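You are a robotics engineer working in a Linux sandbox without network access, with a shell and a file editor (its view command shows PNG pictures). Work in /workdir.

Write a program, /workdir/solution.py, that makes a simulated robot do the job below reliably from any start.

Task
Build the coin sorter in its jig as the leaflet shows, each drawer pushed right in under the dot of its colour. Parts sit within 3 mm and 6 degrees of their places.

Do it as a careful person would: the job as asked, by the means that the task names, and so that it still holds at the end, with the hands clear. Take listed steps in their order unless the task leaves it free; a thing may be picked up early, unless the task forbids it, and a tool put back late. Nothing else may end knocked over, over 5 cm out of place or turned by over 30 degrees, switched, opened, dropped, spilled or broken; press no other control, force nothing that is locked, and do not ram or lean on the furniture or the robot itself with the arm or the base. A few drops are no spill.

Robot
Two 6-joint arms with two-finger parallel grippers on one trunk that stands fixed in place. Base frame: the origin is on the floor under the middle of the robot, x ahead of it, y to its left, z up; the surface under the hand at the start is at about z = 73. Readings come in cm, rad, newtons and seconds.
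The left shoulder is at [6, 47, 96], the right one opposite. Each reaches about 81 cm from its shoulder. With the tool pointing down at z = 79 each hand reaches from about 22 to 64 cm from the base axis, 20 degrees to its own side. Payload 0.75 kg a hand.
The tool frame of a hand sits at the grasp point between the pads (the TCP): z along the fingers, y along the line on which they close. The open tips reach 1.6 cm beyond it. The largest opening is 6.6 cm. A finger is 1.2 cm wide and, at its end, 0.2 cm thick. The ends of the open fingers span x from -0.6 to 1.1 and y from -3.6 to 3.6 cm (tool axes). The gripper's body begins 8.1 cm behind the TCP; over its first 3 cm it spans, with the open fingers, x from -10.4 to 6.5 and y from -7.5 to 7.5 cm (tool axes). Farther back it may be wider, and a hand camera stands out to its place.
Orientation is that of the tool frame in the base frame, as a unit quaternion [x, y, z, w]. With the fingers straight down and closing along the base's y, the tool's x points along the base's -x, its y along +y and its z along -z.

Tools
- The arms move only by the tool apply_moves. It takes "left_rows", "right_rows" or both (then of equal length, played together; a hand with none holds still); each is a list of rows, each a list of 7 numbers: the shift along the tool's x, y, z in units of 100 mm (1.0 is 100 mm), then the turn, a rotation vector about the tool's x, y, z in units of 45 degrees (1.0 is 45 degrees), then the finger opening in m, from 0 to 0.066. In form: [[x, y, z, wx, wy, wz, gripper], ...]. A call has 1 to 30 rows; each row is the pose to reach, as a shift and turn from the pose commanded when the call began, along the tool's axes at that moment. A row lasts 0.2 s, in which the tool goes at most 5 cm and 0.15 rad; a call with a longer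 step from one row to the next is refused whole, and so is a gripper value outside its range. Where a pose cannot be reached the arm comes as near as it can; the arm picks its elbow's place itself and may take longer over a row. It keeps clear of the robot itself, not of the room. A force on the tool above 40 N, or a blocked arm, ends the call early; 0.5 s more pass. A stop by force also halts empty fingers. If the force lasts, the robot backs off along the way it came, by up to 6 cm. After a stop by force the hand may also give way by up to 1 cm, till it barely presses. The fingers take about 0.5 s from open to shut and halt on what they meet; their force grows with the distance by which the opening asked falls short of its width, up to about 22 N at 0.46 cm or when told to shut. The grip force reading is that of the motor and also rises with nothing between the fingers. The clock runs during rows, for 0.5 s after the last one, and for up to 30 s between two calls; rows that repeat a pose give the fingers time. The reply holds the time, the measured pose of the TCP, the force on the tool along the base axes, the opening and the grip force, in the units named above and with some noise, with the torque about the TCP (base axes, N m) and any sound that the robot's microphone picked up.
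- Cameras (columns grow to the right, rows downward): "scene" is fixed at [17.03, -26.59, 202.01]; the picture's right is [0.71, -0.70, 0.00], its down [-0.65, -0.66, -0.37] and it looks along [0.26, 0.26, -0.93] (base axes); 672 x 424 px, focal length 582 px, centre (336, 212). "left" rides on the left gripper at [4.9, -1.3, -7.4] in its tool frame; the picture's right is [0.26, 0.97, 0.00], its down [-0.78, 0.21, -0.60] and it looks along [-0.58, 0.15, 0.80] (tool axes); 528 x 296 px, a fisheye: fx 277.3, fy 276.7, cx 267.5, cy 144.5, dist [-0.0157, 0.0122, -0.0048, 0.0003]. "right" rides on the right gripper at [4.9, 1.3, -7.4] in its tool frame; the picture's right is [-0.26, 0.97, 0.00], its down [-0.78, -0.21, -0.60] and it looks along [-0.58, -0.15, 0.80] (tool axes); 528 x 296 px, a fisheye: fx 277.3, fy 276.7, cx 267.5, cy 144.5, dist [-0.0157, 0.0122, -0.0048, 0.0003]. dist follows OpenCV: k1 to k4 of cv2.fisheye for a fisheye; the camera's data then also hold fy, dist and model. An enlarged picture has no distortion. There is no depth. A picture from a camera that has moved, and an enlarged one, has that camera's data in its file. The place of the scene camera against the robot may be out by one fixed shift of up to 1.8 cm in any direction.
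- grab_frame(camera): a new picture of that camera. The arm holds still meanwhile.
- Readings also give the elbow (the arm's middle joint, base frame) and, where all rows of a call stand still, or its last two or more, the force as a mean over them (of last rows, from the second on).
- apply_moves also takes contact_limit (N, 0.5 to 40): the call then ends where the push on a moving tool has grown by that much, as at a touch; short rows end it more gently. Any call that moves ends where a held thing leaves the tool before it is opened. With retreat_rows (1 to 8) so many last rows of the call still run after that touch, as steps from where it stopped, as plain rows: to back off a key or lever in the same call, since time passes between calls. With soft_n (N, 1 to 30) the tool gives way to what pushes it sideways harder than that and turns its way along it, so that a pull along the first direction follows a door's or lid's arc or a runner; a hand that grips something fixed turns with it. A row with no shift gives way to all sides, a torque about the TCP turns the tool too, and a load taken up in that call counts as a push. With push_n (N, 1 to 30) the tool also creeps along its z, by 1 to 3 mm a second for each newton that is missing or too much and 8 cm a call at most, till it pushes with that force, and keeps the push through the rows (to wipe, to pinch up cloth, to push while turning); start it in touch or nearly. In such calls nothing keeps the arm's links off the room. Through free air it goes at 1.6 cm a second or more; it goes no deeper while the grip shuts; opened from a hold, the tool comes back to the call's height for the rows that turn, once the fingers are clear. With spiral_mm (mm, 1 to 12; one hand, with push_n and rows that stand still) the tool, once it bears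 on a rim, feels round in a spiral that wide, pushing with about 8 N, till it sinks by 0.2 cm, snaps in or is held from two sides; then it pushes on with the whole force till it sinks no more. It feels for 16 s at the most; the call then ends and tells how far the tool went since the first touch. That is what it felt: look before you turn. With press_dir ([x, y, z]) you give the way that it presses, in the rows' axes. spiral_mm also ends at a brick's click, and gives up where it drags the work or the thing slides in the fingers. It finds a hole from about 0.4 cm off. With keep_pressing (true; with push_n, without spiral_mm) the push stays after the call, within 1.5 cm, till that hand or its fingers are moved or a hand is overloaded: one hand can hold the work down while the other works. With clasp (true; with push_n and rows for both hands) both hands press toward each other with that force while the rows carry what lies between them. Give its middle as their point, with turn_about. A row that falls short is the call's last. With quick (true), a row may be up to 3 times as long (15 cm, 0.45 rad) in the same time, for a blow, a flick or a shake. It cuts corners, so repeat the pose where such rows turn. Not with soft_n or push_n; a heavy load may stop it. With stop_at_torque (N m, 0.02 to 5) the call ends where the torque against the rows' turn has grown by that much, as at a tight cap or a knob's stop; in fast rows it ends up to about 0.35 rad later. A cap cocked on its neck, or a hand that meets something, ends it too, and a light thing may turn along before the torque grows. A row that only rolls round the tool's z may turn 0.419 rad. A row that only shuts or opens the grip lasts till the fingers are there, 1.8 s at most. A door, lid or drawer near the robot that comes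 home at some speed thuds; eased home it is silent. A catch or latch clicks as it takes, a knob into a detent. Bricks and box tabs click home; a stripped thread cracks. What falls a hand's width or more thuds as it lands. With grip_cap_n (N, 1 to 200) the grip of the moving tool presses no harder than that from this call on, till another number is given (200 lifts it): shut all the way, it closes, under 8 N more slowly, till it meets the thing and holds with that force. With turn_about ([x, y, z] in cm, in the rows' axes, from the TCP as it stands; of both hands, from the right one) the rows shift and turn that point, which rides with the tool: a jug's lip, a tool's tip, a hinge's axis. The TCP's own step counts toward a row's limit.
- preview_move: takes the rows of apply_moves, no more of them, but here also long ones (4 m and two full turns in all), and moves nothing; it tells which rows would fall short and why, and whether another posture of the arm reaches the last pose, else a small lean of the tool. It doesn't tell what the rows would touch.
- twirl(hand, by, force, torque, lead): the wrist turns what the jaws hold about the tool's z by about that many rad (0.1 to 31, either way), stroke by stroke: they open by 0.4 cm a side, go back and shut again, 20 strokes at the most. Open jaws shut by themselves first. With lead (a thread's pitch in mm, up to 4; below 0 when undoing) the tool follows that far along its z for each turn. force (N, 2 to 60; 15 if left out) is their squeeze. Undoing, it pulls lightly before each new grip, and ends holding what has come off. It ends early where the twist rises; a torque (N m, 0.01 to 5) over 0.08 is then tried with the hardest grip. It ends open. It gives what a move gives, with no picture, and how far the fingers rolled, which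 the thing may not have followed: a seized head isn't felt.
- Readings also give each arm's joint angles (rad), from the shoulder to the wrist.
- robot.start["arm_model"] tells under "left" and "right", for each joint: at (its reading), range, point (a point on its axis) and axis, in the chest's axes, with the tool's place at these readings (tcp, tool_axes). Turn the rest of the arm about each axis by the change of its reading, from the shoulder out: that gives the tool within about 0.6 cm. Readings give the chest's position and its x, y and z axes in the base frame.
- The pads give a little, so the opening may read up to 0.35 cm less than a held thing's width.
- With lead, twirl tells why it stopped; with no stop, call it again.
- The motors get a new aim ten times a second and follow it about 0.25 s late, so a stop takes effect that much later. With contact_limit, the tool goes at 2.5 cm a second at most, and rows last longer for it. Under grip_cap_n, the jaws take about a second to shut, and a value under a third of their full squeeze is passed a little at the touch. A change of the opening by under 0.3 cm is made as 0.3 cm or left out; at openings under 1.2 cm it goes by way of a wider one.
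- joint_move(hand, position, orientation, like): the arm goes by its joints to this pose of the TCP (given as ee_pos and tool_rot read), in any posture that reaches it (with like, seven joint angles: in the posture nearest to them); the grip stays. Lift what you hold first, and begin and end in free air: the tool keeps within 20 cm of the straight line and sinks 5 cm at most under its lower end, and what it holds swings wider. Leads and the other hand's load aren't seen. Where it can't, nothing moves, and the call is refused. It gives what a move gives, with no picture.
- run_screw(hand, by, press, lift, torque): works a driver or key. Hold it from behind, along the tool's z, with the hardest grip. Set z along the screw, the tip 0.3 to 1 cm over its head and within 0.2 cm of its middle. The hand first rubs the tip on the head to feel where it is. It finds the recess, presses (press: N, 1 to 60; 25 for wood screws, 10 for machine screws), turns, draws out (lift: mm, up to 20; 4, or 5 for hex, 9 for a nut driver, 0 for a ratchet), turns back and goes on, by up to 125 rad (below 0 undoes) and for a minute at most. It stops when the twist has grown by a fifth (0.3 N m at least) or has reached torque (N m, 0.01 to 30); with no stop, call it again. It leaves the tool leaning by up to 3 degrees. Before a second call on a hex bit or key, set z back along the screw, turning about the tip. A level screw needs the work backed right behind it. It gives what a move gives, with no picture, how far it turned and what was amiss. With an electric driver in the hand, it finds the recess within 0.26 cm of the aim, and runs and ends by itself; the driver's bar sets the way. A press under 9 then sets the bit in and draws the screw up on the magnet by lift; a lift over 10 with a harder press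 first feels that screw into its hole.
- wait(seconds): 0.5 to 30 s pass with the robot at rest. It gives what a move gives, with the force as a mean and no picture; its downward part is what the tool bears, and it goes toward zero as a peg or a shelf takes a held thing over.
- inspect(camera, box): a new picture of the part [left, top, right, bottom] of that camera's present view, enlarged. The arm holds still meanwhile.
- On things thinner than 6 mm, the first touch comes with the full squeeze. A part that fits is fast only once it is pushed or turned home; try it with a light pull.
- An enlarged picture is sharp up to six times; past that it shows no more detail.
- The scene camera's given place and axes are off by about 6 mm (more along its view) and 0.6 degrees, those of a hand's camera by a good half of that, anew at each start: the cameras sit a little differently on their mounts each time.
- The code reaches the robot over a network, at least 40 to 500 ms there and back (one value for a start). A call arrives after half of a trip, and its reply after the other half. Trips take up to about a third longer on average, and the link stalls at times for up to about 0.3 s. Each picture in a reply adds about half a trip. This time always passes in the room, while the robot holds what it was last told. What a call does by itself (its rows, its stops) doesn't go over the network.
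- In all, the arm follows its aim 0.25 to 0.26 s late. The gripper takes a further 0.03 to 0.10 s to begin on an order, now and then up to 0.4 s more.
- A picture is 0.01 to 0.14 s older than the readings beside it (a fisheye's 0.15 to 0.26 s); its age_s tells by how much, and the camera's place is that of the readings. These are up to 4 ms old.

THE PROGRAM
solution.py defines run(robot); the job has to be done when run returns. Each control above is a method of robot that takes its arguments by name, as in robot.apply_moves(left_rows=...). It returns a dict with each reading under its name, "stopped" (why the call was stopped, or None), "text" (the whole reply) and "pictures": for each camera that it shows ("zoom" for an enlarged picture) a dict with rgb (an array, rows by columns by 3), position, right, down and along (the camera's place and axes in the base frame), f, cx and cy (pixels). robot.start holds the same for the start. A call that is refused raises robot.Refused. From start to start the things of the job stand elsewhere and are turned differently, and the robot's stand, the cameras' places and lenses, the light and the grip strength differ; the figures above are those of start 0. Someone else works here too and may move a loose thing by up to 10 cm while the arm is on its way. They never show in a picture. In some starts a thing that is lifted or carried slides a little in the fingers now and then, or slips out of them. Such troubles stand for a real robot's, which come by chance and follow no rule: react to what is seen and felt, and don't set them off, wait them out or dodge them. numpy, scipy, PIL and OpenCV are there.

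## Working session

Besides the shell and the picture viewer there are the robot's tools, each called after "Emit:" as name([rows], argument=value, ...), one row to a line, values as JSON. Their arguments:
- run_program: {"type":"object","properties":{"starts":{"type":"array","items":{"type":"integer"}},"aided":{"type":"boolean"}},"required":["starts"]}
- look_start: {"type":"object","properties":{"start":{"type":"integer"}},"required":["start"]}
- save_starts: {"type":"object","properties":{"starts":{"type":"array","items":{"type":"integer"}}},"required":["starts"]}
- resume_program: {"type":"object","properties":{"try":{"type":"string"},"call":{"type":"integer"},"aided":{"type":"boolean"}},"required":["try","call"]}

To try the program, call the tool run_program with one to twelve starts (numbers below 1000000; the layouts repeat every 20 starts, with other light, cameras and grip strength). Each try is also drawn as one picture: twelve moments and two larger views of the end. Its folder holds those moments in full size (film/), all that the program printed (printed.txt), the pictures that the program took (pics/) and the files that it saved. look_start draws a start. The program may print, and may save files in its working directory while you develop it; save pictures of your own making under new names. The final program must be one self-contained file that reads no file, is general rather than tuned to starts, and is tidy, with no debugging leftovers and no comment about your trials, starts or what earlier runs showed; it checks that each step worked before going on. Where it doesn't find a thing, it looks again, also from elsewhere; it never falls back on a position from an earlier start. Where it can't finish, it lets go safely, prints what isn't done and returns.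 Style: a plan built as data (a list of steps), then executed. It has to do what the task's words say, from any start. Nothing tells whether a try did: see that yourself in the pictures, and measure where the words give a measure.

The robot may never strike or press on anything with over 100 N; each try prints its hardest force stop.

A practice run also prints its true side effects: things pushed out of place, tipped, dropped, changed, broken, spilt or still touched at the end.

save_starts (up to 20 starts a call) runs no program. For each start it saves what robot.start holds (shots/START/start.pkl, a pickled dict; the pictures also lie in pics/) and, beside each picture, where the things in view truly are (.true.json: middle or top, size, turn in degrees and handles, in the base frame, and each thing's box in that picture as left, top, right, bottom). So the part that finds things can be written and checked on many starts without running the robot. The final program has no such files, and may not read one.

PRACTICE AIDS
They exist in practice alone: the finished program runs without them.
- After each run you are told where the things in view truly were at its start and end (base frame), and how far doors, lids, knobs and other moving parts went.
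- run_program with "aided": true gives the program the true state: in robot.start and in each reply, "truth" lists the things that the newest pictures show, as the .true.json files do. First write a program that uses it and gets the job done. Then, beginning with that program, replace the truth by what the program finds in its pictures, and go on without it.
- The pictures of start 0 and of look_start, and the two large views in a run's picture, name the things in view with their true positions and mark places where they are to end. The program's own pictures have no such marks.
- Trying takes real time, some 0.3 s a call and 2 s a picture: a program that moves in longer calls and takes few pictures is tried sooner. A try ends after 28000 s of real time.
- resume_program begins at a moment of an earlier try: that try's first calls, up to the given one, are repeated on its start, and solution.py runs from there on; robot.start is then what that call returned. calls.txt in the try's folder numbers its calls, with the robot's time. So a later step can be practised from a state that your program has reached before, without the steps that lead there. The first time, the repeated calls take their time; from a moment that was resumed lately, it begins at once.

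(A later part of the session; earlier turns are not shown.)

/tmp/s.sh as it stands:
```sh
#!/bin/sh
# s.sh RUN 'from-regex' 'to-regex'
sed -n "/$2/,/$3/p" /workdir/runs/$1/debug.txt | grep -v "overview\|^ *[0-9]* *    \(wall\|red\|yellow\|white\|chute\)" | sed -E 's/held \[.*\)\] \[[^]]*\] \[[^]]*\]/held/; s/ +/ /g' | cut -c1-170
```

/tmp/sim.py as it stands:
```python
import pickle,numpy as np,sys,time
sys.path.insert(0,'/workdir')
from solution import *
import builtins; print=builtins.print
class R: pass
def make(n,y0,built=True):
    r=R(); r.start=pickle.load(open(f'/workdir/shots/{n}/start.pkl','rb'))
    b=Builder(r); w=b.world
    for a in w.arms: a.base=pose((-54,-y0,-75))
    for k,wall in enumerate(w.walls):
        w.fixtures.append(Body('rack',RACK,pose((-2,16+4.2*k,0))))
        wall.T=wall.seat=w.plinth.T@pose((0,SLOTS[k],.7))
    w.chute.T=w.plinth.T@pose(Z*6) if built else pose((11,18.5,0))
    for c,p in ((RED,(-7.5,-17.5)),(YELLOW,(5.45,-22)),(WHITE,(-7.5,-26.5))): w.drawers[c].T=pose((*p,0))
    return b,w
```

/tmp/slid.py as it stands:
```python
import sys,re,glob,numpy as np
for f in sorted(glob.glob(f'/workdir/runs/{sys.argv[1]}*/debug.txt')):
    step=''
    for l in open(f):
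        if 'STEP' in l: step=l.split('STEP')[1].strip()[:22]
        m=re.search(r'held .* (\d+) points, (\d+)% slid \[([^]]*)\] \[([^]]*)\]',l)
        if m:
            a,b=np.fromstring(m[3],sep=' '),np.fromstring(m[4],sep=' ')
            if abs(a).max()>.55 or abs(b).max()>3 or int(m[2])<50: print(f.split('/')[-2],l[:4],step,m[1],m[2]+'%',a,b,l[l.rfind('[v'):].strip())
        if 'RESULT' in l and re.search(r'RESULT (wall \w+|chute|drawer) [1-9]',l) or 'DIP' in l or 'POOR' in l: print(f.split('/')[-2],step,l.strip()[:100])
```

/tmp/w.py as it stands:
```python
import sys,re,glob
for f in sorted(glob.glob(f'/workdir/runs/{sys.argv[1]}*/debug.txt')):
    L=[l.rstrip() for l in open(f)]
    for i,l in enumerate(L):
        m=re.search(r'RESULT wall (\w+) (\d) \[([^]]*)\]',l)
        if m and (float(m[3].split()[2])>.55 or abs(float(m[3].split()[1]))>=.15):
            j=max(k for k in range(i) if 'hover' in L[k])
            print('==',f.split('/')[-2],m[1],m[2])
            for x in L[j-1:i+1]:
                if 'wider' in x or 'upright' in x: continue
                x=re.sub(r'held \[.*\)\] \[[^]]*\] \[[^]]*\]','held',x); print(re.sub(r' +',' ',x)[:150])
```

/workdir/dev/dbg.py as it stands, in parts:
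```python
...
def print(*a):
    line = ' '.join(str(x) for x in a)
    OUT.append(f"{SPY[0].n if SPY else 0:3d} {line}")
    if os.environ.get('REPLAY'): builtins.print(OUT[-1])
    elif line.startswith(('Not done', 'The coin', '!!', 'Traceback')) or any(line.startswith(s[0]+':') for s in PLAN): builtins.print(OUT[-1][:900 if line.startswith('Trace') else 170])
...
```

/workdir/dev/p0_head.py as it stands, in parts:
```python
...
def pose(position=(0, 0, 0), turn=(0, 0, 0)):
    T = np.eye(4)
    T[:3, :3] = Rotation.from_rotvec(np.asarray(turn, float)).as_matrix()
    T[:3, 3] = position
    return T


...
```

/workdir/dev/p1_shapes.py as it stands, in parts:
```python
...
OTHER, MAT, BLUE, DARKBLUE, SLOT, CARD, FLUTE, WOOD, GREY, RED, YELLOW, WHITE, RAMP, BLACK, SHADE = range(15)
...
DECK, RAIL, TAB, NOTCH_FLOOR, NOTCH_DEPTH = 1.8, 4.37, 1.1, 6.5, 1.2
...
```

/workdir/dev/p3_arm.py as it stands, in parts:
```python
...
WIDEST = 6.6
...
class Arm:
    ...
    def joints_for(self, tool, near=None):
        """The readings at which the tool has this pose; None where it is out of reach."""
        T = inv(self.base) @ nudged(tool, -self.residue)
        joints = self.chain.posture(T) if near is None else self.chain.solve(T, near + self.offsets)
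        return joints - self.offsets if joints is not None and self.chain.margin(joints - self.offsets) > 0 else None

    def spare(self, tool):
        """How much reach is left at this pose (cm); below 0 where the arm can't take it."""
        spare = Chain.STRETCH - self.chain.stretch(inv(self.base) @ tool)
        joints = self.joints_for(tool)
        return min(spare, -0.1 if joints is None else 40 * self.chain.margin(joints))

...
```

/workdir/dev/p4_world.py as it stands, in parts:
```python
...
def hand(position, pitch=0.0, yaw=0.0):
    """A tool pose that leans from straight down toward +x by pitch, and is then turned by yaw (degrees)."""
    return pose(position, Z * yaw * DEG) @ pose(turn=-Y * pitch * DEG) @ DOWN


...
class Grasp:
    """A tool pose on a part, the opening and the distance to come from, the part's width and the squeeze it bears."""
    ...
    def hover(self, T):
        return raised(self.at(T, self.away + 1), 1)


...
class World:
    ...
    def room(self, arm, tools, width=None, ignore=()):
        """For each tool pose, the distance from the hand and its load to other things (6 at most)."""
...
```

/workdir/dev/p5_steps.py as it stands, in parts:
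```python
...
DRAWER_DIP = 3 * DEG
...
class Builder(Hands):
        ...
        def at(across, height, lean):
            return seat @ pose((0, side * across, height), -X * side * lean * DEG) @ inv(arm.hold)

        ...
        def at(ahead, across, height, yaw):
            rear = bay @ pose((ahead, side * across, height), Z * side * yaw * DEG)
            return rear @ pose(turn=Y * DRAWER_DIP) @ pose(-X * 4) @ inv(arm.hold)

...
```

Emit:
run_program(starts=[30,31,32,33,34,36,37,38,39,40,43,95])

```text
start 30: the program ran to its end; ended at 691 s after 293 calls; force stops 0; side effects: none; picture: runs/026_start30/film.png
truly, at the start (base frame, cm): sorter wall middle [52.0, 16.0, 78.9], turned -90.0 degrees; sorter wall middle [52.0, 20.2, 78.9], turned -90.0 degrees; sorter wall middle [52.0, 24.4, 78.9], turned -90.0 degrees; sorter wall middle [52.0, 28.6, 78.9], turned -90.0 degrees; coin chute middle [65.0, 18.5, 79.8], turned -90.0 degrees; white coin drawer middle [45.8, -26.5, 76.8], turned -90.0 degrees; yellow coin drawer middle [58.8, -22.0, 76.8], turned -90.0 degrees; red coin drawer middle [45.8, -17.5, 76.8], turned -90.0 degrees; sorter plinth middle [53.0, 0.0, 76.5], turned -90.0 degrees; sorter board middle [54.0, 0.0, 74.7], turned -90.0 degrees
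truly, at the end (base frame, cm): sorter wall middle [53.0, -8.6, 79.6], turned 90.0 degrees; sorter wall middle [53.1, -2.9, 79.6], turned -90.0 degrees; sorter wall middle [53.1, 3.0, 79.6], turned -90.0 degrees; sorter wall middle [53.1, 8.8, 79.6], turned -90.0 degrees; coin chute middle [53.1, 0.1, 85.8], turned -90.0 degrees; white coin drawer middle [52.7, 5.8, 78.6], turned -90.0 degrees; yellow coin drawer middle [52.7, 0.1, 78.6], turned -90.0 degrees; red coin drawer middle [52.7, -5.7, 78.6], turned -90.0 degrees
293 The coin sorter is built.

start 31: the program ran to its end; ended at 757 s after 320 calls; force stops 0; side effects: none; picture: runs/026_start31/film.png
truly, at the start (base frame, cm): sorter wall middle [52.0, 16.0, 78.9], turned -90.0 degrees; sorter wall middle [52.0, 20.2, 78.9], turned -90.0 degrees; sorter wall middle [52.0, 24.4, 78.9], turned -90.0 degrees; sorter wall middle [52.0, 28.6, 78.9], turned -90.0 degrees; coin chute middle [65.0, 18.5, 79.8], turned -90.0 degrees; white coin drawer middle [45.8, -26.5, 76.8], turned -90.0 degrees; yellow coin drawer middle [58.8, -22.0, 76.8], turned -90.0 degrees; red coin drawer middle [45.8, -17.5, 76.8], turned -90.0 degrees; sorter plinth middle [53.0, 0.0, 76.5], turned -90.0 degrees; sorter board middle [54.0, 0.0, 74.7], turned -90.0 degrees
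truly, at the end (base frame, cm): sorter wall middle [53.1, -8.7, 79.6], turned 90.0 degrees; sorter wall middle [53.1, -2.9, 79.6], turned -90.0 degrees; sorter wall middle [53.1, 2.9, 79.6], turned -90.0 degrees; sorter wall middle [53.1, 8.7, 79.6], turned -90.0 degrees; coin chute middle [53.1, 0.0, 85.8], turned -90.0 degrees; white coin drawer middle [52.7, 5.7, 78.6], turned -90.0 degrees; yellow coin drawer middle [52.7, 0.0, 78.6], turned -90.0 degrees; red coin drawer middle [52.7, -5.8, 78.6], turned -90.0 degrees
141 stand wall 4 in its slot: the wall does not sit in its place
320 The coin sorter is built.

start 32: the program ran to its end; ended at 743 s after 298 calls; force stops 0; side effects: none; picture: runs/026_start32/film.png
truly, at the start (base frame, cm): sorter wall middle [52.0, 16.0, 78.9], turned -90.0 degrees; sorter wall middle [52.0, 20.2, 78.9], turned -90.0 degrees; sorter wall middle [52.0, 24.4, 78.9], turned -90.0 degrees; sorter wall middle [52.0, 28.6, 78.9], turned -90.0 degrees; coin chute middle [65.0, 18.5, 79.8], turned -90.0 degrees; white coin drawer middle [45.8, -26.5, 76.8], turned -90.0 degrees; yellow coin drawer middle [58.8, -22.0, 76.8], turned -90.0 degrees; red coin drawer middle [45.8, -17.5, 76.8], turned -90.0 degrees; sorter plinth middle [53.0, 0.0, 76.5], turned -90.0 degrees; sorter board middle [54.0, 0.0, 74.7], turned -90.0 degrees
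truly, at the end (base frame, cm): sorter wall middle [53.1, -8.7, 79.6], turned 90.0 degrees; sorter wall middle [53.1, -2.9, 79.6], turned -90.0 degrees; sorter wall middle [53.1, 2.9, 79.6], turned -90.0 degrees; sorter wall middle [53.1, 8.7, 79.6], turned -90.0 degrees; coin chute middle [53.1, 0.0, 85.8], turned -90.0 degrees; white coin drawer middle [52.7, 5.7, 78.6], turned -90.0 degrees; yellow coin drawer middle [52.7, -0.1, 78.6], turned -90.0 degrees; red coin drawer middle [52.7, -5.9, 78.6], turned -90.0 degrees
298 The coin sorter is built.

start 33: the program ran to its end; ended at 651 s after 294 calls; force stops 0; side effects: none; picture: runs/026_start33/film.png
truly, at the start (base frame, cm): sorter wall middle [52.0, 16.0, 78.9], turned -90.0 degrees; sorter wall middle [52.0, 20.2, 78.9], turned -90.0 degrees; sorter wall middle [52.0, 24.4, 78.9], turned -90.0 degrees; sorter wall middle [52.0, 28.6, 78.9], turned -90.0 degrees; coin chute middle [65.0, 18.5, 79.8], turned -90.0 degrees; white coin drawer middle [45.8, -26.5, 76.8], turned -90.0 degrees; yellow coin drawer middle [58.8, -22.0, 76.8], turned -90.0 degrees; red coin drawer middle [45.8, -17.5, 76.8], turned -90.0 degrees; sorter plinth middle [53.0, 0.0, 76.5], turned -90.0 degrees; sorter board middle [54.0, 0.0, 74.7], turned -90.0 degrees
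truly, at the end (base frame, cm): sorter wall middle [53.1, -8.7, 79.6], turned 90.0 degrees; sorter wall middle [53.1, -2.9, 79.6], turned -90.0 degrees; sorter wall middle [53.1, 2.9, 79.6], turned -90.0 degrees; sorter wall middle [53.1, 8.7, 79.6], turned -90.0 degrees; coin chute middle [53.1, 0.0, 85.8], turned -90.0 degrees; white coin drawer middle [52.7, 5.8, 78.6], turned -90.0 degrees; yellow coin drawer middle [52.7, 0.1, 78.6], turned -90.0 degrees; red coin drawer middle [52.7, -5.7, 78.6], turned -90.0 degrees
294 The coin sorter is built.

start 34: the program ran to its end; ended at 647 s after 288 calls; force stops 0; side effects: none; picture: runs/026_start34/film.png
truly, at the start (base frame, cm): sorter wall middle [52.0, 16.0, 78.9], turned -90.0 degrees; sorter wall middle [52.0, 20.2, 78.9], turned -90.0 degrees; sorter wall middle [52.0, 24.4, 78.9], turned -90.0 degrees; sorter wall middle [52.0, 28.6, 78.9], turned -90.0 degrees; coin chute middle [65.0, 18.5, 79.8], turned -90.0 degrees; white coin drawer middle [45.8, -26.5, 76.8], turned -90.0 degrees; yellow coin drawer middle [58.8, -22.0, 76.8], turned -90.0 degrees; red coin drawer middle [45.8, -17.5, 76.8], turned -90.0 degrees; sorter plinth middle [53.0, 0.0, 76.5], turned -90.0 degrees; sorter board middle [54.0, 0.0, 74.7], turned -90.0 degrees
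truly, at the end (base frame, cm): sorter wall middle [53.1, -8.7, 79.6], turned 90.0 degrees; sorter wall middle [53.1, -3.0, 79.6], turned -90.0 degrees; sorter wall middle [53.1, 2.9, 79.6], turned -90.0 degrees; sorter wall middle [53.1, 8.7, 79.6], turned -91.0 degrees; coin chute middle [53.1, 0.0, 85.8], turned -90.0 degrees; white coin drawer middle [52.7, 5.7, 78.6], turned -90.0 degrees; yellow coin drawer middle [52.7, -0.1, 78.6], turned -90.0 degrees; red coin drawer middle [52.7, -5.9, 78.6], turned -90.0 degrees
288 The coin sorter is built.

start 36: the program ran to its end; ended at 718 s after 326 calls; force stops 0; side effects: none; picture: runs/026_start36/film.png
truly, at the start (base frame, cm): sorter wall middle [52.0, 16.0, 78.9], turned -90.0 degrees; sorter wall middle [52.0, 20.2, 78.9], turned -90.0 degrees; sorter wall middle [52.0, 24.4, 78.9], turned -90.0 degrees; sorter wall middle [52.0, 28.6, 78.9], turned -90.0 degrees; coin chute middle [65.0, 18.5, 79.8], turned -90.0 degrees; white coin drawer middle [45.9, -26.5, 76.8], turned -90.0 degrees; yellow coin drawer middle [58.9, -22.0, 76.8], turned -90.0 degrees; red coin drawer middle [45.9, -17.5, 76.8], turned -90.0 degrees; sorter plinth middle [53.0, 0.0, 76.5], turned -90.0 degrees; sorter board middle [54.0, 0.0, 74.7], turned -90.0 degrees
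truly, at the end (base frame, cm): sorter wall middle [53.1, -8.6, 79.6], turned 90.0 degrees; sorter wall middle [53.1, -2.8, 79.6], turned -90.0 degrees; sorter wall middle [53.1, 2.9, 79.6], turned -90.0 degrees; sorter wall middle [53.1, 8.8, 79.6], turned -90.0 degrees; coin chute middle [53.1, 0.1, 85.8], turned -90.0 degrees; white coin drawer middle [52.7, 5.9, 78.6], turned -90.0 degrees; yellow coin drawer middle [52.7, 0.1, 78.6], turned -90.0 degrees; red coin drawer middle [52.7, -5.7, 78.6], turned -90.0 degrees
264 push in the white drawer: the white drawer has shifted in the fingers
326 The coin sorter is built.

start 37: the program ran to its end; ended at 671 s after 290 calls; force stops 0; side effects: none; picture: runs/026_start37/film.png
truly, at the start (base frame, cm): sorter wall middle [52.0, 16.0, 78.9], turned -90.0 degrees; sorter wall middle [52.0, 20.2, 78.9], turned -90.0 degrees; sorter wall middle [52.0, 24.4, 78.9], turned -90.0 degrees; sorter wall middle [52.0, 28.6, 78.9], turned -90.0 degrees; coin chute middle [65.0, 18.5, 79.8], turned -90.0 degrees; white coin drawer middle [45.9, -26.5, 76.8], turned -90.0 degrees; yellow coin drawer middle [58.9, -22.0, 76.8], turned -90.0 degrees; red coin drawer middle [45.9, -17.5, 76.8], turned -90.0 degrees; sorter plinth middle [53.0, 0.0, 76.5], turned -90.0 degrees; sorter board middle [54.0, 0.0, 74.7], turned -90.0 degrees
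truly, at the end (base frame, cm): sorter wall middle [53.1, -8.7, 79.6], turned 90.0 degrees; sorter wall middle [53.1, -2.9, 79.6], turned -90.0 degrees; sorter wall middle [53.1, 2.9, 79.6], turned -90.0 degrees; sorter wall middle [53.1, 8.7, 79.6], turned -91.0 degrees; coin chute middle [53.1, 0.0, 85.8], turned -90.0 degrees; white coin drawer middle [52.7, 5.7, 78.6], turned -90.0 degrees; yellow coin drawer middle [52.7, 0.0, 78.6], turned -90.0 degrees; red coin drawer middle [52.7, -5.8, 78.6], turned -90.0 degrees
290 The coin sorter is built.

start 38: the program ran to its end; ended at 663 s after 294 calls; force stops 0; side effects: none; picture: runs/026_start38/film.png
truly, at the start (base frame, cm): sorter wall middle [52.0, 16.0, 78.9], turned -90.0 degrees; sorter wall middle [52.0, 20.2, 78.9], turned -90.0 degrees; sorter wall middle [52.0, 24.4, 78.9], turned -90.0 degrees; sorter wall middle [52.0, 28.6, 78.9], turned -90.0 degrees; coin chute middle [65.0, 18.5, 79.8], turned -90.0 degrees; white coin drawer middle [45.8, -26.5, 76.8], turned -90.0 degrees; yellow coin drawer middle [58.8, -22.0, 76.8], turned -90.0 degrees; red coin drawer middle [45.8, -17.5, 76.8], turned -90.0 degrees; sorter plinth middle [53.0, 0.0, 76.5], turned -90.0 degrees; sorter board middle [54.0, 0.0, 74.7], turned -90.0 degrees
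truly, at the end (base frame, cm): sorter wall middle [53.1, -8.7, 79.6], turned 90.0 degrees; sorter wall middle [53.1, -2.9, 79.6], turned -90.0 degrees; sorter wall middle [53.1, 2.8, 79.6], turned -90.0 degrees; sorter wall middle [53.0, 8.7, 79.6], turned -91.0 degrees; coin chute middle [53.1, 0.0, 85.8], turned -90.0 degrees; white coin drawer middle [52.7, 5.8, 78.6], turned -90.0 degrees; yellow coin drawer middle [52.7, -0.1, 78.6], turned -89.0 degrees; red coin drawer middle [52.7, -5.9, 78.6], turned -90.0 degrees
294 The coin sorter is built.

start 39: the program ran to its end; ended at 702 s after 282 calls; force stops 0; side effects: none; picture: runs/026_start39/film.png
truly, at the start (base frame, cm): sorter wall middle [52.0, 16.0, 78.9], turned -90.0 degrees; sorter wall middle [52.0, 20.2, 78.9], turned -90.0 degrees; sorter wall middle [52.0, 24.4, 78.9], turned -90.0 degrees; sorter wall middle [52.0, 28.6, 78.9], turned -90.0 degrees; coin chute middle [65.0, 18.5, 79.8], turned -90.0 degrees; white coin drawer middle [45.8, -26.5, 76.8], turned -90.0 degrees; yellow coin drawer middle [58.8, -22.0, 76.8], turned -90.0 degrees; red coin drawer middle [45.8, -17.5, 76.8], turned -90.0 degrees; sorter plinth middle [53.0, 0.0, 76.5], turned -90.0 degrees; sorter board middle [54.0, 0.0, 74.7], turned -90.0 degrees
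truly, at the end (base frame, cm): sorter wall middle [53.1, -8.7, 79.6], turned 90.0 degrees; sorter wall middle [53.1, -2.9, 79.6], turned -90.0 degrees; sorter wall middle [53.1, 2.9, 79.6], turned -90.0 degrees; sorter wall middle [53.1, 8.7, 79.6], turned -91.0 degrees; coin chute middle [53.1, 0.0, 85.8], turned -90.0 degrees; white coin drawer middle [52.7, 5.7, 78.6], turned -90.0 degrees; yellow coin drawer middle [52.7, -0.1, 78.6], turned -90.0 degrees; red coin drawer middle [52.7, -5.9, 78.6], turned -90.0 degrees
282 The coin sorter is built.

start 40: the program ran to its end; ended at 633 s after 278 calls; force stops 0; side effects: none; picture: runs/026_start40/film.png
truly, at the start (base frame, cm): sorter wall middle [52.0, 16.0, 78.9], turned -90.0 degrees; sorter wall middle [52.0, 20.2, 78.9], turned -90.0 degrees; sorter wall middle [52.0, 24.4, 78.9], turned -90.0 degrees; sorter wall middle [52.0, 28.6, 78.9], turned -90.0 degrees; coin chute middle [65.0, 18.5, 79.8], turned -90.0 degrees; white coin drawer middle [45.9, -26.5, 76.8], turned -90.0 degrees; yellow coin drawer middle [58.9, -22.0, 76.8], turned -90.0 degrees; red coin drawer middle [45.9, -17.5, 76.8], turned -90.0 degrees; sorter plinth middle [53.0, 0.0, 76.5], turned -90.0 degrees; sorter board middle [54.0, 0.0, 74.7], turned -90.0 degrees
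truly, at the end (base frame, cm): sorter wall middle [53.1, -8.7, 79.6], turned 90.0 degrees; sorter wall middle [53.1, -2.9, 79.6], turned -90.0 degrees; sorter wall middle [53.1, 2.9, 79.6], turned -90.0 degrees; sorter wall middle [53.1, 8.7, 79.6], turned -90.0 degrees; coin chute middle [53.1, 0.0, 85.8], turned -90.0 degrees; white coin drawer middle [52.7, 5.9, 78.6], turned -90.0 degrees; yellow coin drawer middle [52.7, 0.0, 78.6], turned -90.0 degrees; red coin drawer middle [52.7, -5.8, 78.6], turned -90.0 degrees
278 The coin sorter is built.

start 43: the program ran to its end; ended at 722 s after 310 calls; force stops 0; side effects: none; picture: runs/026_start43/film.png
truly, at the start (base frame, cm): sorter wall middle [52.0, 11.0, 78.9], turned -90.0 degrees; sorter wall middle [52.0, 15.2, 78.9], turned -90.0 degrees; sorter wall middle [52.0, 19.4, 78.9], turned -90.0 degrees; sorter wall middle [52.0, 23.6, 78.9], turned -90.0 degrees; coin chute middle [65.0, 13.5, 79.8], turned -90.0 degrees; white coin drawer middle [45.8, -31.5, 76.8], turned -90.0 degrees; yellow coin drawer middle [58.8, -27.0, 76.8], turned -90.0 degrees; red coin drawer middle [45.8, -22.5, 76.8], turned -90.0 degrees; sorter plinth middle [53.0, -5.0, 76.5], turned -90.0 degrees; sorter board middle [54.0, -5.0, 74.7], turned -90.0 degrees
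truly, at the end (base frame, cm): sorter wall middle [53.1, -13.7, 79.6], turned 90.0 degrees; sorter wall middle [53.1, -7.9, 79.6], turned 90.0 degrees; sorter wall middle [53.1, -2.1, 79.6], turned -90.0 degrees; sorter wall middle [53.1, 3.7, 79.6], turned -91.0 degrees; coin chute middle [53.1, -5.0, 85.8], turned -90.0 degrees; white coin drawer middle [52.7, 0.7, 78.6], turned -90.0 degrees; yellow coin drawer middle [52.7, -5.1, 78.6], turned -90.0 degrees; red coin drawer middle [52.7, -10.9, 78.6], turned -90.0 degrees
190 push in the red drawer: the red drawer is no longer where it was
310 The coin sorter is built.

start 95: the program ran to its end; ended at 848 s after 363 calls; force stops 0; side effects: none; picture: runs/026_start95/film.png
truly, at the start (base frame, cm): sorter wall middle [52.0, 6.0, 78.9], turned -90.0 degrees; sorter wall middle [52.0, 10.2, 78.9], turned -90.0 degrees; sorter wall middle [52.0, 14.4, 78.9], turned -90.0 degrees; sorter wall middle [52.0, 18.6, 78.9], turned -90.0 degrees; coin chute middle [65.0, 8.5, 79.8], turned -90.0 degrees; white coin drawer middle [45.8, -36.5, 76.8], turned -90.0 degrees; yellow coin drawer middle [58.8, -32.0, 76.8], turned -90.0 degrees; red coin drawer middle [45.8, -27.5, 76.8], turned -90.0 degrees; sorter plinth middle [53.0, -10.0, 76.5], turned -90.0 degrees; sorter board middle [54.0, -10.0, 74.7], turned -90.0 degrees
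truly, at the end (base frame, cm): sorter wall middle [53.0, -18.7, 79.6], turned 90.0 degrees; sorter wall middle [53.0, -12.9, 79.6], turned 91.0 degrees; sorter wall middle [53.0, -7.1, 79.6], turned 91.0 degrees; sorter wall middle [52.9, -1.3, 79.6], turned -90.0 degrees; coin chute middle [53.0, -10.0, 85.8], turned -89.0 degrees; white coin drawer middle [52.6, -4.2, 78.6], turned -90.0 degrees; yellow coin drawer middle [52.6, -10.0, 78.6], turned -89.0 degrees; red coin drawer middle [52.7, -15.9, 78.6], turned -89.0 degrees
309 !! DIP right 0.0 0.0
311 push in the white drawer: the fingers missed the white drawer
363 The coin sorter is built.
```

```bash
cd /workdir; /tmp/s.sh 026_start31 "STEP stand wall 4" "STEP set the chute" | grep -v wider | cut -c1-260; python3 /tmp/w.py 026; grep -h "blocked\|POOR" runs/026_*/debug.txt | cut -c1-150; grep  "RESULT chute" runs/026_*/debug.txt | cut -c1-150; /tmp/s.sh 026_start36 "STEP push in the white" "STEP clear" | cut -c1-200 | head -20; python3 /tmp/slid.py 026 | cut -c1-200
```

```text
111 STEP stand wall 4 in its slot
114 take wall left 1 465 points, 80% 185 points, 83% [-0.03 0.03 0.04] [-0.04 0.13 0.06] [v26]
120 grip 0.38 [-0.03 -0.04 0.21] [-0.23 0.29 -0.06]
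123 held 46 points, 67% slid [0.08 0.01 0.06] [0.22 0.59 0.28] at [-1.12 8.99 4.16] [0.72 0.72 0.53] [v27]
125 held 51 points, 70% slid [-0.01 0.01 -0.01] [ 0.01 -0.49 -0.19] at [-1.12 8.4 2.61] [-15.95 -0.06 -0.33] [v28]
130 hover [-0.06 -0.25 1.52] [-15.75 0.2 0.04] [ 2.4 -4.3 -5.1]
131 touch [ 0.03 -0.33 1.08] [-16.15 -0.19 -0.07] [-2.5 2.7 10.6]
132 swept [0.02 0.11 0.99] [-16.65 -0.21 0.03] [ 7.5 -11.4 -2.3]
133 swept [-0.02 0.19 0.93] [-16.87 -0.11 0.44] [ 0.8 -5.2 6.4]
134 upright [-0.03 0.15 0.92] [-8.46 -0.26 -0.08] [-1. 2.9 9.6]
135 down [0.02 0.14 0.4 ] [-0.21 0.07 -0.24] [0.9 3.2 6.2]
136 down [0.01 0.09 0.02] [ 0.05 0.07 -0.49] [-1. 4.5 8.3]
137 held 47 points, 66% slid [ 0.04 -0.08 0.09] [-0.98 0.41 0.09] at [-0.95 8.71 0.77] [-0.91 0.64 -0.45] [v29]
137 RESULT wall left 0 [0.05 0.01 0.07] [-0.91 0.64 -0.45]
141 CONFIRM wall [787 points, 88%] 26 points, 39% [ 0.18 -0.05 0.2 ] [-3.19 2.45 0.01] [v30]
141 stand wall 4 in its slot: the wall does not sit in its place
156 SURVEY [('chute', '[11.06 18.54 0.02] [ 0.14 -0.2 0.26]'), ('red drawer', '[ -7.51 -17.51 0.02] [-0.39 0.05 -0.01]'), ('yellow drawer', '[ 5.44 -22.02 0.04] [-0.18 -0
160 take wall left 0 756 points, 88% 198 points, 86% [0. 0.02 0. ] [-0.07 0.01 0. ] [v35]
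163 grip 0.42 [-0.12 -0.1 0.08] [ 0.06 -0.2 0.27]
166 held 41 points, 64% slid [ 0.64 -0.08 -0.1 ] [ 0.24 -2.16 -0.55] at [-0.45 8.57 4.14] [ 0.15 -2.05 -0.67] [v36]
168 held 54 points, 76% slid [-0.02 0.01 -0. ] [-0.32 -0.51 -0.19] at [-0.92 8.27 3.1 ] [-16.16 -0.48 0.18] [v37]
170 hover [-0.06 -0.39 1.62] [-16.17 0.07 -0.11] [-1.6 3.5 2.5]
171 touch [-0.1 -0.22 1.1 ] [-15.51 0.12 -0.16] [-2.6 2.2 10.8]
172 swept [-0.09 0.32 0.96] [-16.34 0.05 0.56] [ 6.4 -9.5 -0.2]
173 upright [-0.14 0.32 0.9 ] [-8.38 0.11 0.43] [0.4 1.4 9.8]
174 down [-0.09 0.29 0.2 ] [-0.01 0.2 0.04] [2.4 2.5 6.3]
175 down [-0.06 0.29 0.06] [0.09 0.15 0.1 ] [-1. 2.2 10.4]
176 held 52 points, 73% slid [ 0.15 -0.28 0.06] [-2.51 -1.52 -0.33] at [-0.93 8.71 0.79] [-2.32 -1.22 -0.14] [v38]
176 RESULT wall left 0 [0.07 0.01 0.09] [-2.32 -1.22 -0.14]
180 CONFIRM wall [758 points, 90%] 42 points, 60% [0.11 0.05 0.25] [ 0.26 -0.99 0.34] [v39]
180 STEP set the chute into the notches
== 026_start33 left 0
121 held 53 points, 70% slid [-0.5 0. -0.32] [ 1.38 1.84 -0.32] at [-1.53 8.03 2.58] [-14.94 2.09 -1.02] [v28]
122 hover [ 0.03 -0.42 1.73] [-16.39 0.04 -0.04] [ 1.2 -1.8 2.6]
123 touch [ 0.03 -0.22 1.4 ] [-15.83 -0.46 0.16] [-3.9 3.6 12.9]
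124 swept [0.1 0.01 1.25] [-16.32 -0.65 0.25] [-0.1 -4.5 11.9]
125 swept [0.07 0.32 1.1 ] [-16.31 -0.38 0.66] [-0.7 -4.8 12.4]
127 down [-0.04 0. 1.15] [ 0.44 -0.35 -0.4 ] [-7.3 5.5 13.2]
128 held 49 points, 66% slid [ 0.23 0.06 -0.07] [-1.12 2.29 0.65] at [-0.81 8.8 1.84] [-0.64 1.75 0.25] [v29]
128 RESULT wall left 0 [0.19 0.1 1.14] [-0.64 1.75 0.25]
== 026_start37 left 0
122 held 46 points, 65% slid [ 0.09 0.09 -0.01] [-0.1 -0.17 -0.42] at [-0.67 8.25 2.82] [-16.07 -0.23 -0.74] [v28]
125 hover [-0. -0.42 1.6 ] [-16. -0.13 0.08] [-3.6 5.3 3. ]
126 touch [-0.1 -0.36 1.02] [-16.31 0.11 0.17] [-0.5 -0.1 10. ]
127 swept [-0.13 0.28 1.03] [-16.43 0.2 0.37] [ 3.4 -7.6 0.4]
129 down [-0.05 0.23 0.97] [ 0.4 0.08 -0.12] [-6.6 8. 14.8]
130 held 31 points, 58% slid [ 0.17 0.01 -0.17] [ 0.37 1.33 -0.04] at [-0.98 9.08 1.53] [0.6 1.59 0.01] [v29]
130 RESULT wall left 0 [0.02 0.38 0.83] [0.6 1.59 0.01]
runs/026_start30/debug.txt:176 RESULT chute 0 [-0.02 -0.05  0.1 ] [-0.05 -0.27 -0.05]
runs/026_start31/debug.txt:208 RESULT chute 0 [-0.14 -0.05  0.12] [-0.67  0.51  0.24]
runs/026_start32/debug.txt:171 RESULT chute 0 [-0.11 -0.04  0.07] [-0.31  0.52  0.26]
runs/026_start33/debug.txt:175 RESULT chute 0 [-0.08 -0.03  0.06] [-0.03  0.15 -0.1 ]
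runs/026_start34/debug.txt:168 RESULT chute 0 [-0.12  0.01  0.06] [0.15 0.72 0.04]
runs/026_start36/debug.txt:173 RESULT chute 0 [-0.12 -0.05  0.13] [-0.2   0.15 -0.33]
runs/026_start37/debug.txt:177 RESULT chute 0 [ 0.01 -0.02  0.07] [ 0.06 -0.16  0.03]
runs/026_start38/debug.txt:173 RESULT chute 0 [-0.05 -0.    0.04] [-0.09  0.39 -0.15]
runs/026_start39/debug.txt:165 RESULT chute 0 [-0.04 -0.01  0.06] [-0.07  0.24  0.22]
runs/026_start40/debug.txt:165 RESULT chute 0 [-0.08 -0.03  0.05] [-0.01  0.32 -0.3 ]
runs/026_start43/debug.txt:182 RESULT chute 0 [-0.11 -0.07  0.11] [-0.27 -0.15 -0.73]
runs/026_start95/debug.txt:225 RESULT chute 0 [-0.04 -0.06  0.22] [-0.28  0.   -0.08]
253 STEP push in the white drawer
256 take white drawer right 0 256 points, 94% 180 points, 84% [ 0.02 -0.05 -0. ] [-0.06 0.05 -0.04] [v51]
261 grip 4.97 [ 0.02 -0.08 0.07] [ 0.28 -0.17 -0.04]
264 held 220 points, 86% slid [ 0.01 -0.18 -0.05] [-0.56 -0.73 -1.13] at [-12.5 4.77 2.95] [-1.26 1.95 6.56] [v52]
264 inmost -0.1 [1.15]
264 push in the white drawer: the white drawer has shifted in the fingers
267 held 203 points, 77% slid [-0. 0. -0.05] [-0.02 0.4 -0.11] at [-16.53 4.17 6.93] [-1.49 2.5 6.91] [v53]
285 SURVEY [('white drawer', '[-12.4 4.71 0.02] [ 0.17 -0.16 0.6 ]')] [v54] [v55] [v56] [v57]
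289 take white drawer left 0 478 points, 86% 153 points, 63% [ 0.01 0.05 -0.03] [-0.09 0.06 -0.08] [v58]
294 grip 4.97 [-0.17 -0.08 -0.13] [-0.09 -0.45 -0.64]
297 held 207 points, 83% slid [ 0.02 -0.08 0.03] [-0. -0.13 0.66] at [-12.33 6.24 3.38] [-0.1 2.64 -6.87] [v59]
297 inmost 10.65886138177369 [1.14]
302 hover [-5.34 -0.24 0.48] [ 0.46 3.11 -7.89] [ 2.6 -5. -4.6]
303 stage -4.3 [-4.31 -0.26 0.7 ] [ 0.06 2.71 -8.17] [-5.1 7.1 3.7]
304 stage -4.25 [-4.16 0.26 0.33] [ 0.69 2.91 -8.52] [ 2.8 -5.6 1. ]
305 stage -3.45 [-3.35 0.16 0.58] [ 0.1 3.1 -6.32] [-5.6 6.3 2. ]
306 stage -2.9 [-2.76 -0.06 0.47] [-0.12 2.76 -2.48] [-4.4 8.3 1.9]
307 stage -2.6 [-2.69 -0.08 0.28] [-0.09 2.79 -0.76] [-3.3 8.6 3.2]
308 stage -1.4 [-1.16 -0.02 0.15] [-0.34 3.01 0.59] [-4.8 8.6 2.9]
309 stage 0 [0.26 0. 0.1 ] [-0.18 2.95 0.64] [-5.7 8.5 2.4]
026_start30  29  stand wall 1 in its sl 24 45% [-0.02 -0.12 -0.1 ] [ 2.08  1.15 -1.  ] [v8]
026_start30  50  stand wall 1 in its sl 44 47% [-0.2   0.16  0.05] [ 2.14 -1.98 -0.15] [v10]
026_start30  53  stand wall 1 in its sl 87 39% [ 0.4  -0.09 -0.5 ] [-0.87  1.95 -0.1 ] 
026_start31 166  stand wall 4 in its sl 41 64% [ 0.64 -0.08 -0.1 ] [ 0.24 -2.16 -0.55] [v36]
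026_start33 119  stand wall 4 in its sl 43 66% [-0.24 -0.02 -0.4 ] [-0.09  4.04 -1.07] [v27]
026_start33 stand wall 4 in its sl 143 RESULT wall left 1 [-0.    0.04  0.07] [ 0.03 -0.62 -0.08]
026_start36  52  stand wall 1 in its sl 49 47% [-0.2  -0.09 -0.01] [-0.1  -0.63 -0.56] [v10]
026_start36  55  stand wall 1 in its sl 170 75% [ 0.62  0.08 -0.46] [-0.11  0.06  0.47] [v12]
026_start37 stand wall 4 in its sl 144 RESULT wall left 1 [0.04 0.06 0.05] [ 0.44 -0.73  0.16]
026_start43  50  stand wall 1 in its sl 197 86% [ 0.11  0.09 -0.37] [-0.62  4.82  0.19] [v12]
026_start43 122  stand wall 3 in its sl 73 83% [-0.3   0.04 -0.3 ] [ 0.01  3.2  -0.07] [v27]
026_start43 171  set the chute into the 268 77% [0.46 0.02 0.44] [ 0.09 -0.94  4.03] [v38]
026_start95 206  set the chute into the 147 68% [ 0.36  0.09 -0.1 ] [ 0.03 -2.85  4.55] [v40]
026_start95 211  set the chute into the 255 75% [-0.01  0.05  0.56] [-0.09  0.24  0.41] [v42]
026_start95 push in the white draw 309 !! DIP right 0.0 0.0
```

```bash
cd /workdir; grep -h "take white\|inmost" runs/026_*/debug.txt | awk '/take white/{t=$0; getline; print substr(t,1,32), $0}'; cat > /tmp/t.py <<'E'
import sys; sys.path.insert(0,'/tmp')
from sim import *
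b,w=make(8,0); d=w.drawers[WHITE]; arm=w.arms[1]; w.drawers[RED].T=None
bay=w.plinth.T@pose((0,5.8,DECK)); seat=bay@pose(-X*4,Y*DRAWER_DIP)
for p in (40,45,50,55,60):
    g=Grasp(hand((-2.6, 0, 2.3), p), WIDEST, 5, 5.1, 11)
    print(p, 'here',round(arm.spare(g.at(d.T)),1), round(arm.spare(g.hover(d.T)),1), 'there',round(arm.spare(g.at(seat)),1), round(arm.spare(g.hover(seat)),1), w.room(arm,[g.at(d.T),g.at(d.T,2.5),g.hover(d.T)],g.opening,[w.arms[0]]), arm.joints_for(g.hover(d.T)), arm.joints_for(g.at(seat)))
print(arm.chain.limits.T)
E
python3 /tmp/t.py
```

```text
255 take white drawer right 2 20 263 inmost 1.6167203319168308 [0.91]
288 take white drawer right 2 19 294 inmost 0.9400088308394849 [1.01]
259 take white drawer right 2 21 268 inmost 1.272135490118993 [1.03]
259 take white drawer right 2 21 265 inmost 1.8481042872444178 [0.95]
248 take white drawer right 2 20 257 inmost 1.9469136284243618 [1.12]
256 take white drawer right 0 25 264 inmost -0.1 [1.15]
289 take white drawer left 0 478 297 inmost 10.65886138177369 [1.14]
256 take white drawer right 2 21 262 inmost 2.0957305456064077 [0.9]
256 take white drawer right 2 18 266 inmost 0.9294883932720399 [0.98]
248 take white drawer right 2 21 256 inmost 1.8332835125717537 [0.9]
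242 take white drawer right 2 22 248 inmost 1.588469874523362 [0.82]
276 take white drawer right 0 28 285 inmost 5.180789941782173 [1.2]
306 take white drawer right 0 25 329 take white drawer right 0 122 points, 94% 264 points, 83% [ 0.04 -0.02 -0.05] [0.09 0.1  0.04] [v64]
40 here 24.8 30.6 there -0.1 1.5 [0.63 0.77 3.63] [ 0.77  0.26  2.32 -1.52  0.46  2.15] None
45 here 16.8 25.3 there 0.5 2.4 [0.67 0.78 3.56] [ 0.81  0.28  2.37 -1.75  0.55  2.42] [ 1.1   1.21  0.59 -0.74  1.08  1.37]
50 here 11.3 17.2 there 1.2 3.1 [0.71 0.79 3.5 ] [ 0.85  0.33  2.4  -1.91  0.66  2.63] [ 1.11  1.19  0.67 -0.86  1.04  1.48]
55 here 7.3 11.1 there 1.3 3.6 [0.77 0.79 3.45] [ 0.89  0.38  2.43 -2.02  0.78  2.78] [ 1.13  1.19  0.73 -0.99  1.02  1.59]
60 here 4.3 6.4 there 1.0 4.1 [0.72 0.79 3.4 ] [ 0.93  0.45  2.45 -2.08  0.91  2.89] [ 1.15  1.2   0.76 -1.11  1.02  1.7 ]
[[-3.05 -1.82  0.03 -3.05 -1.83 -3.05]
 [ 3.05  1.22  3.11  3.05  2.2   3.05]]
```

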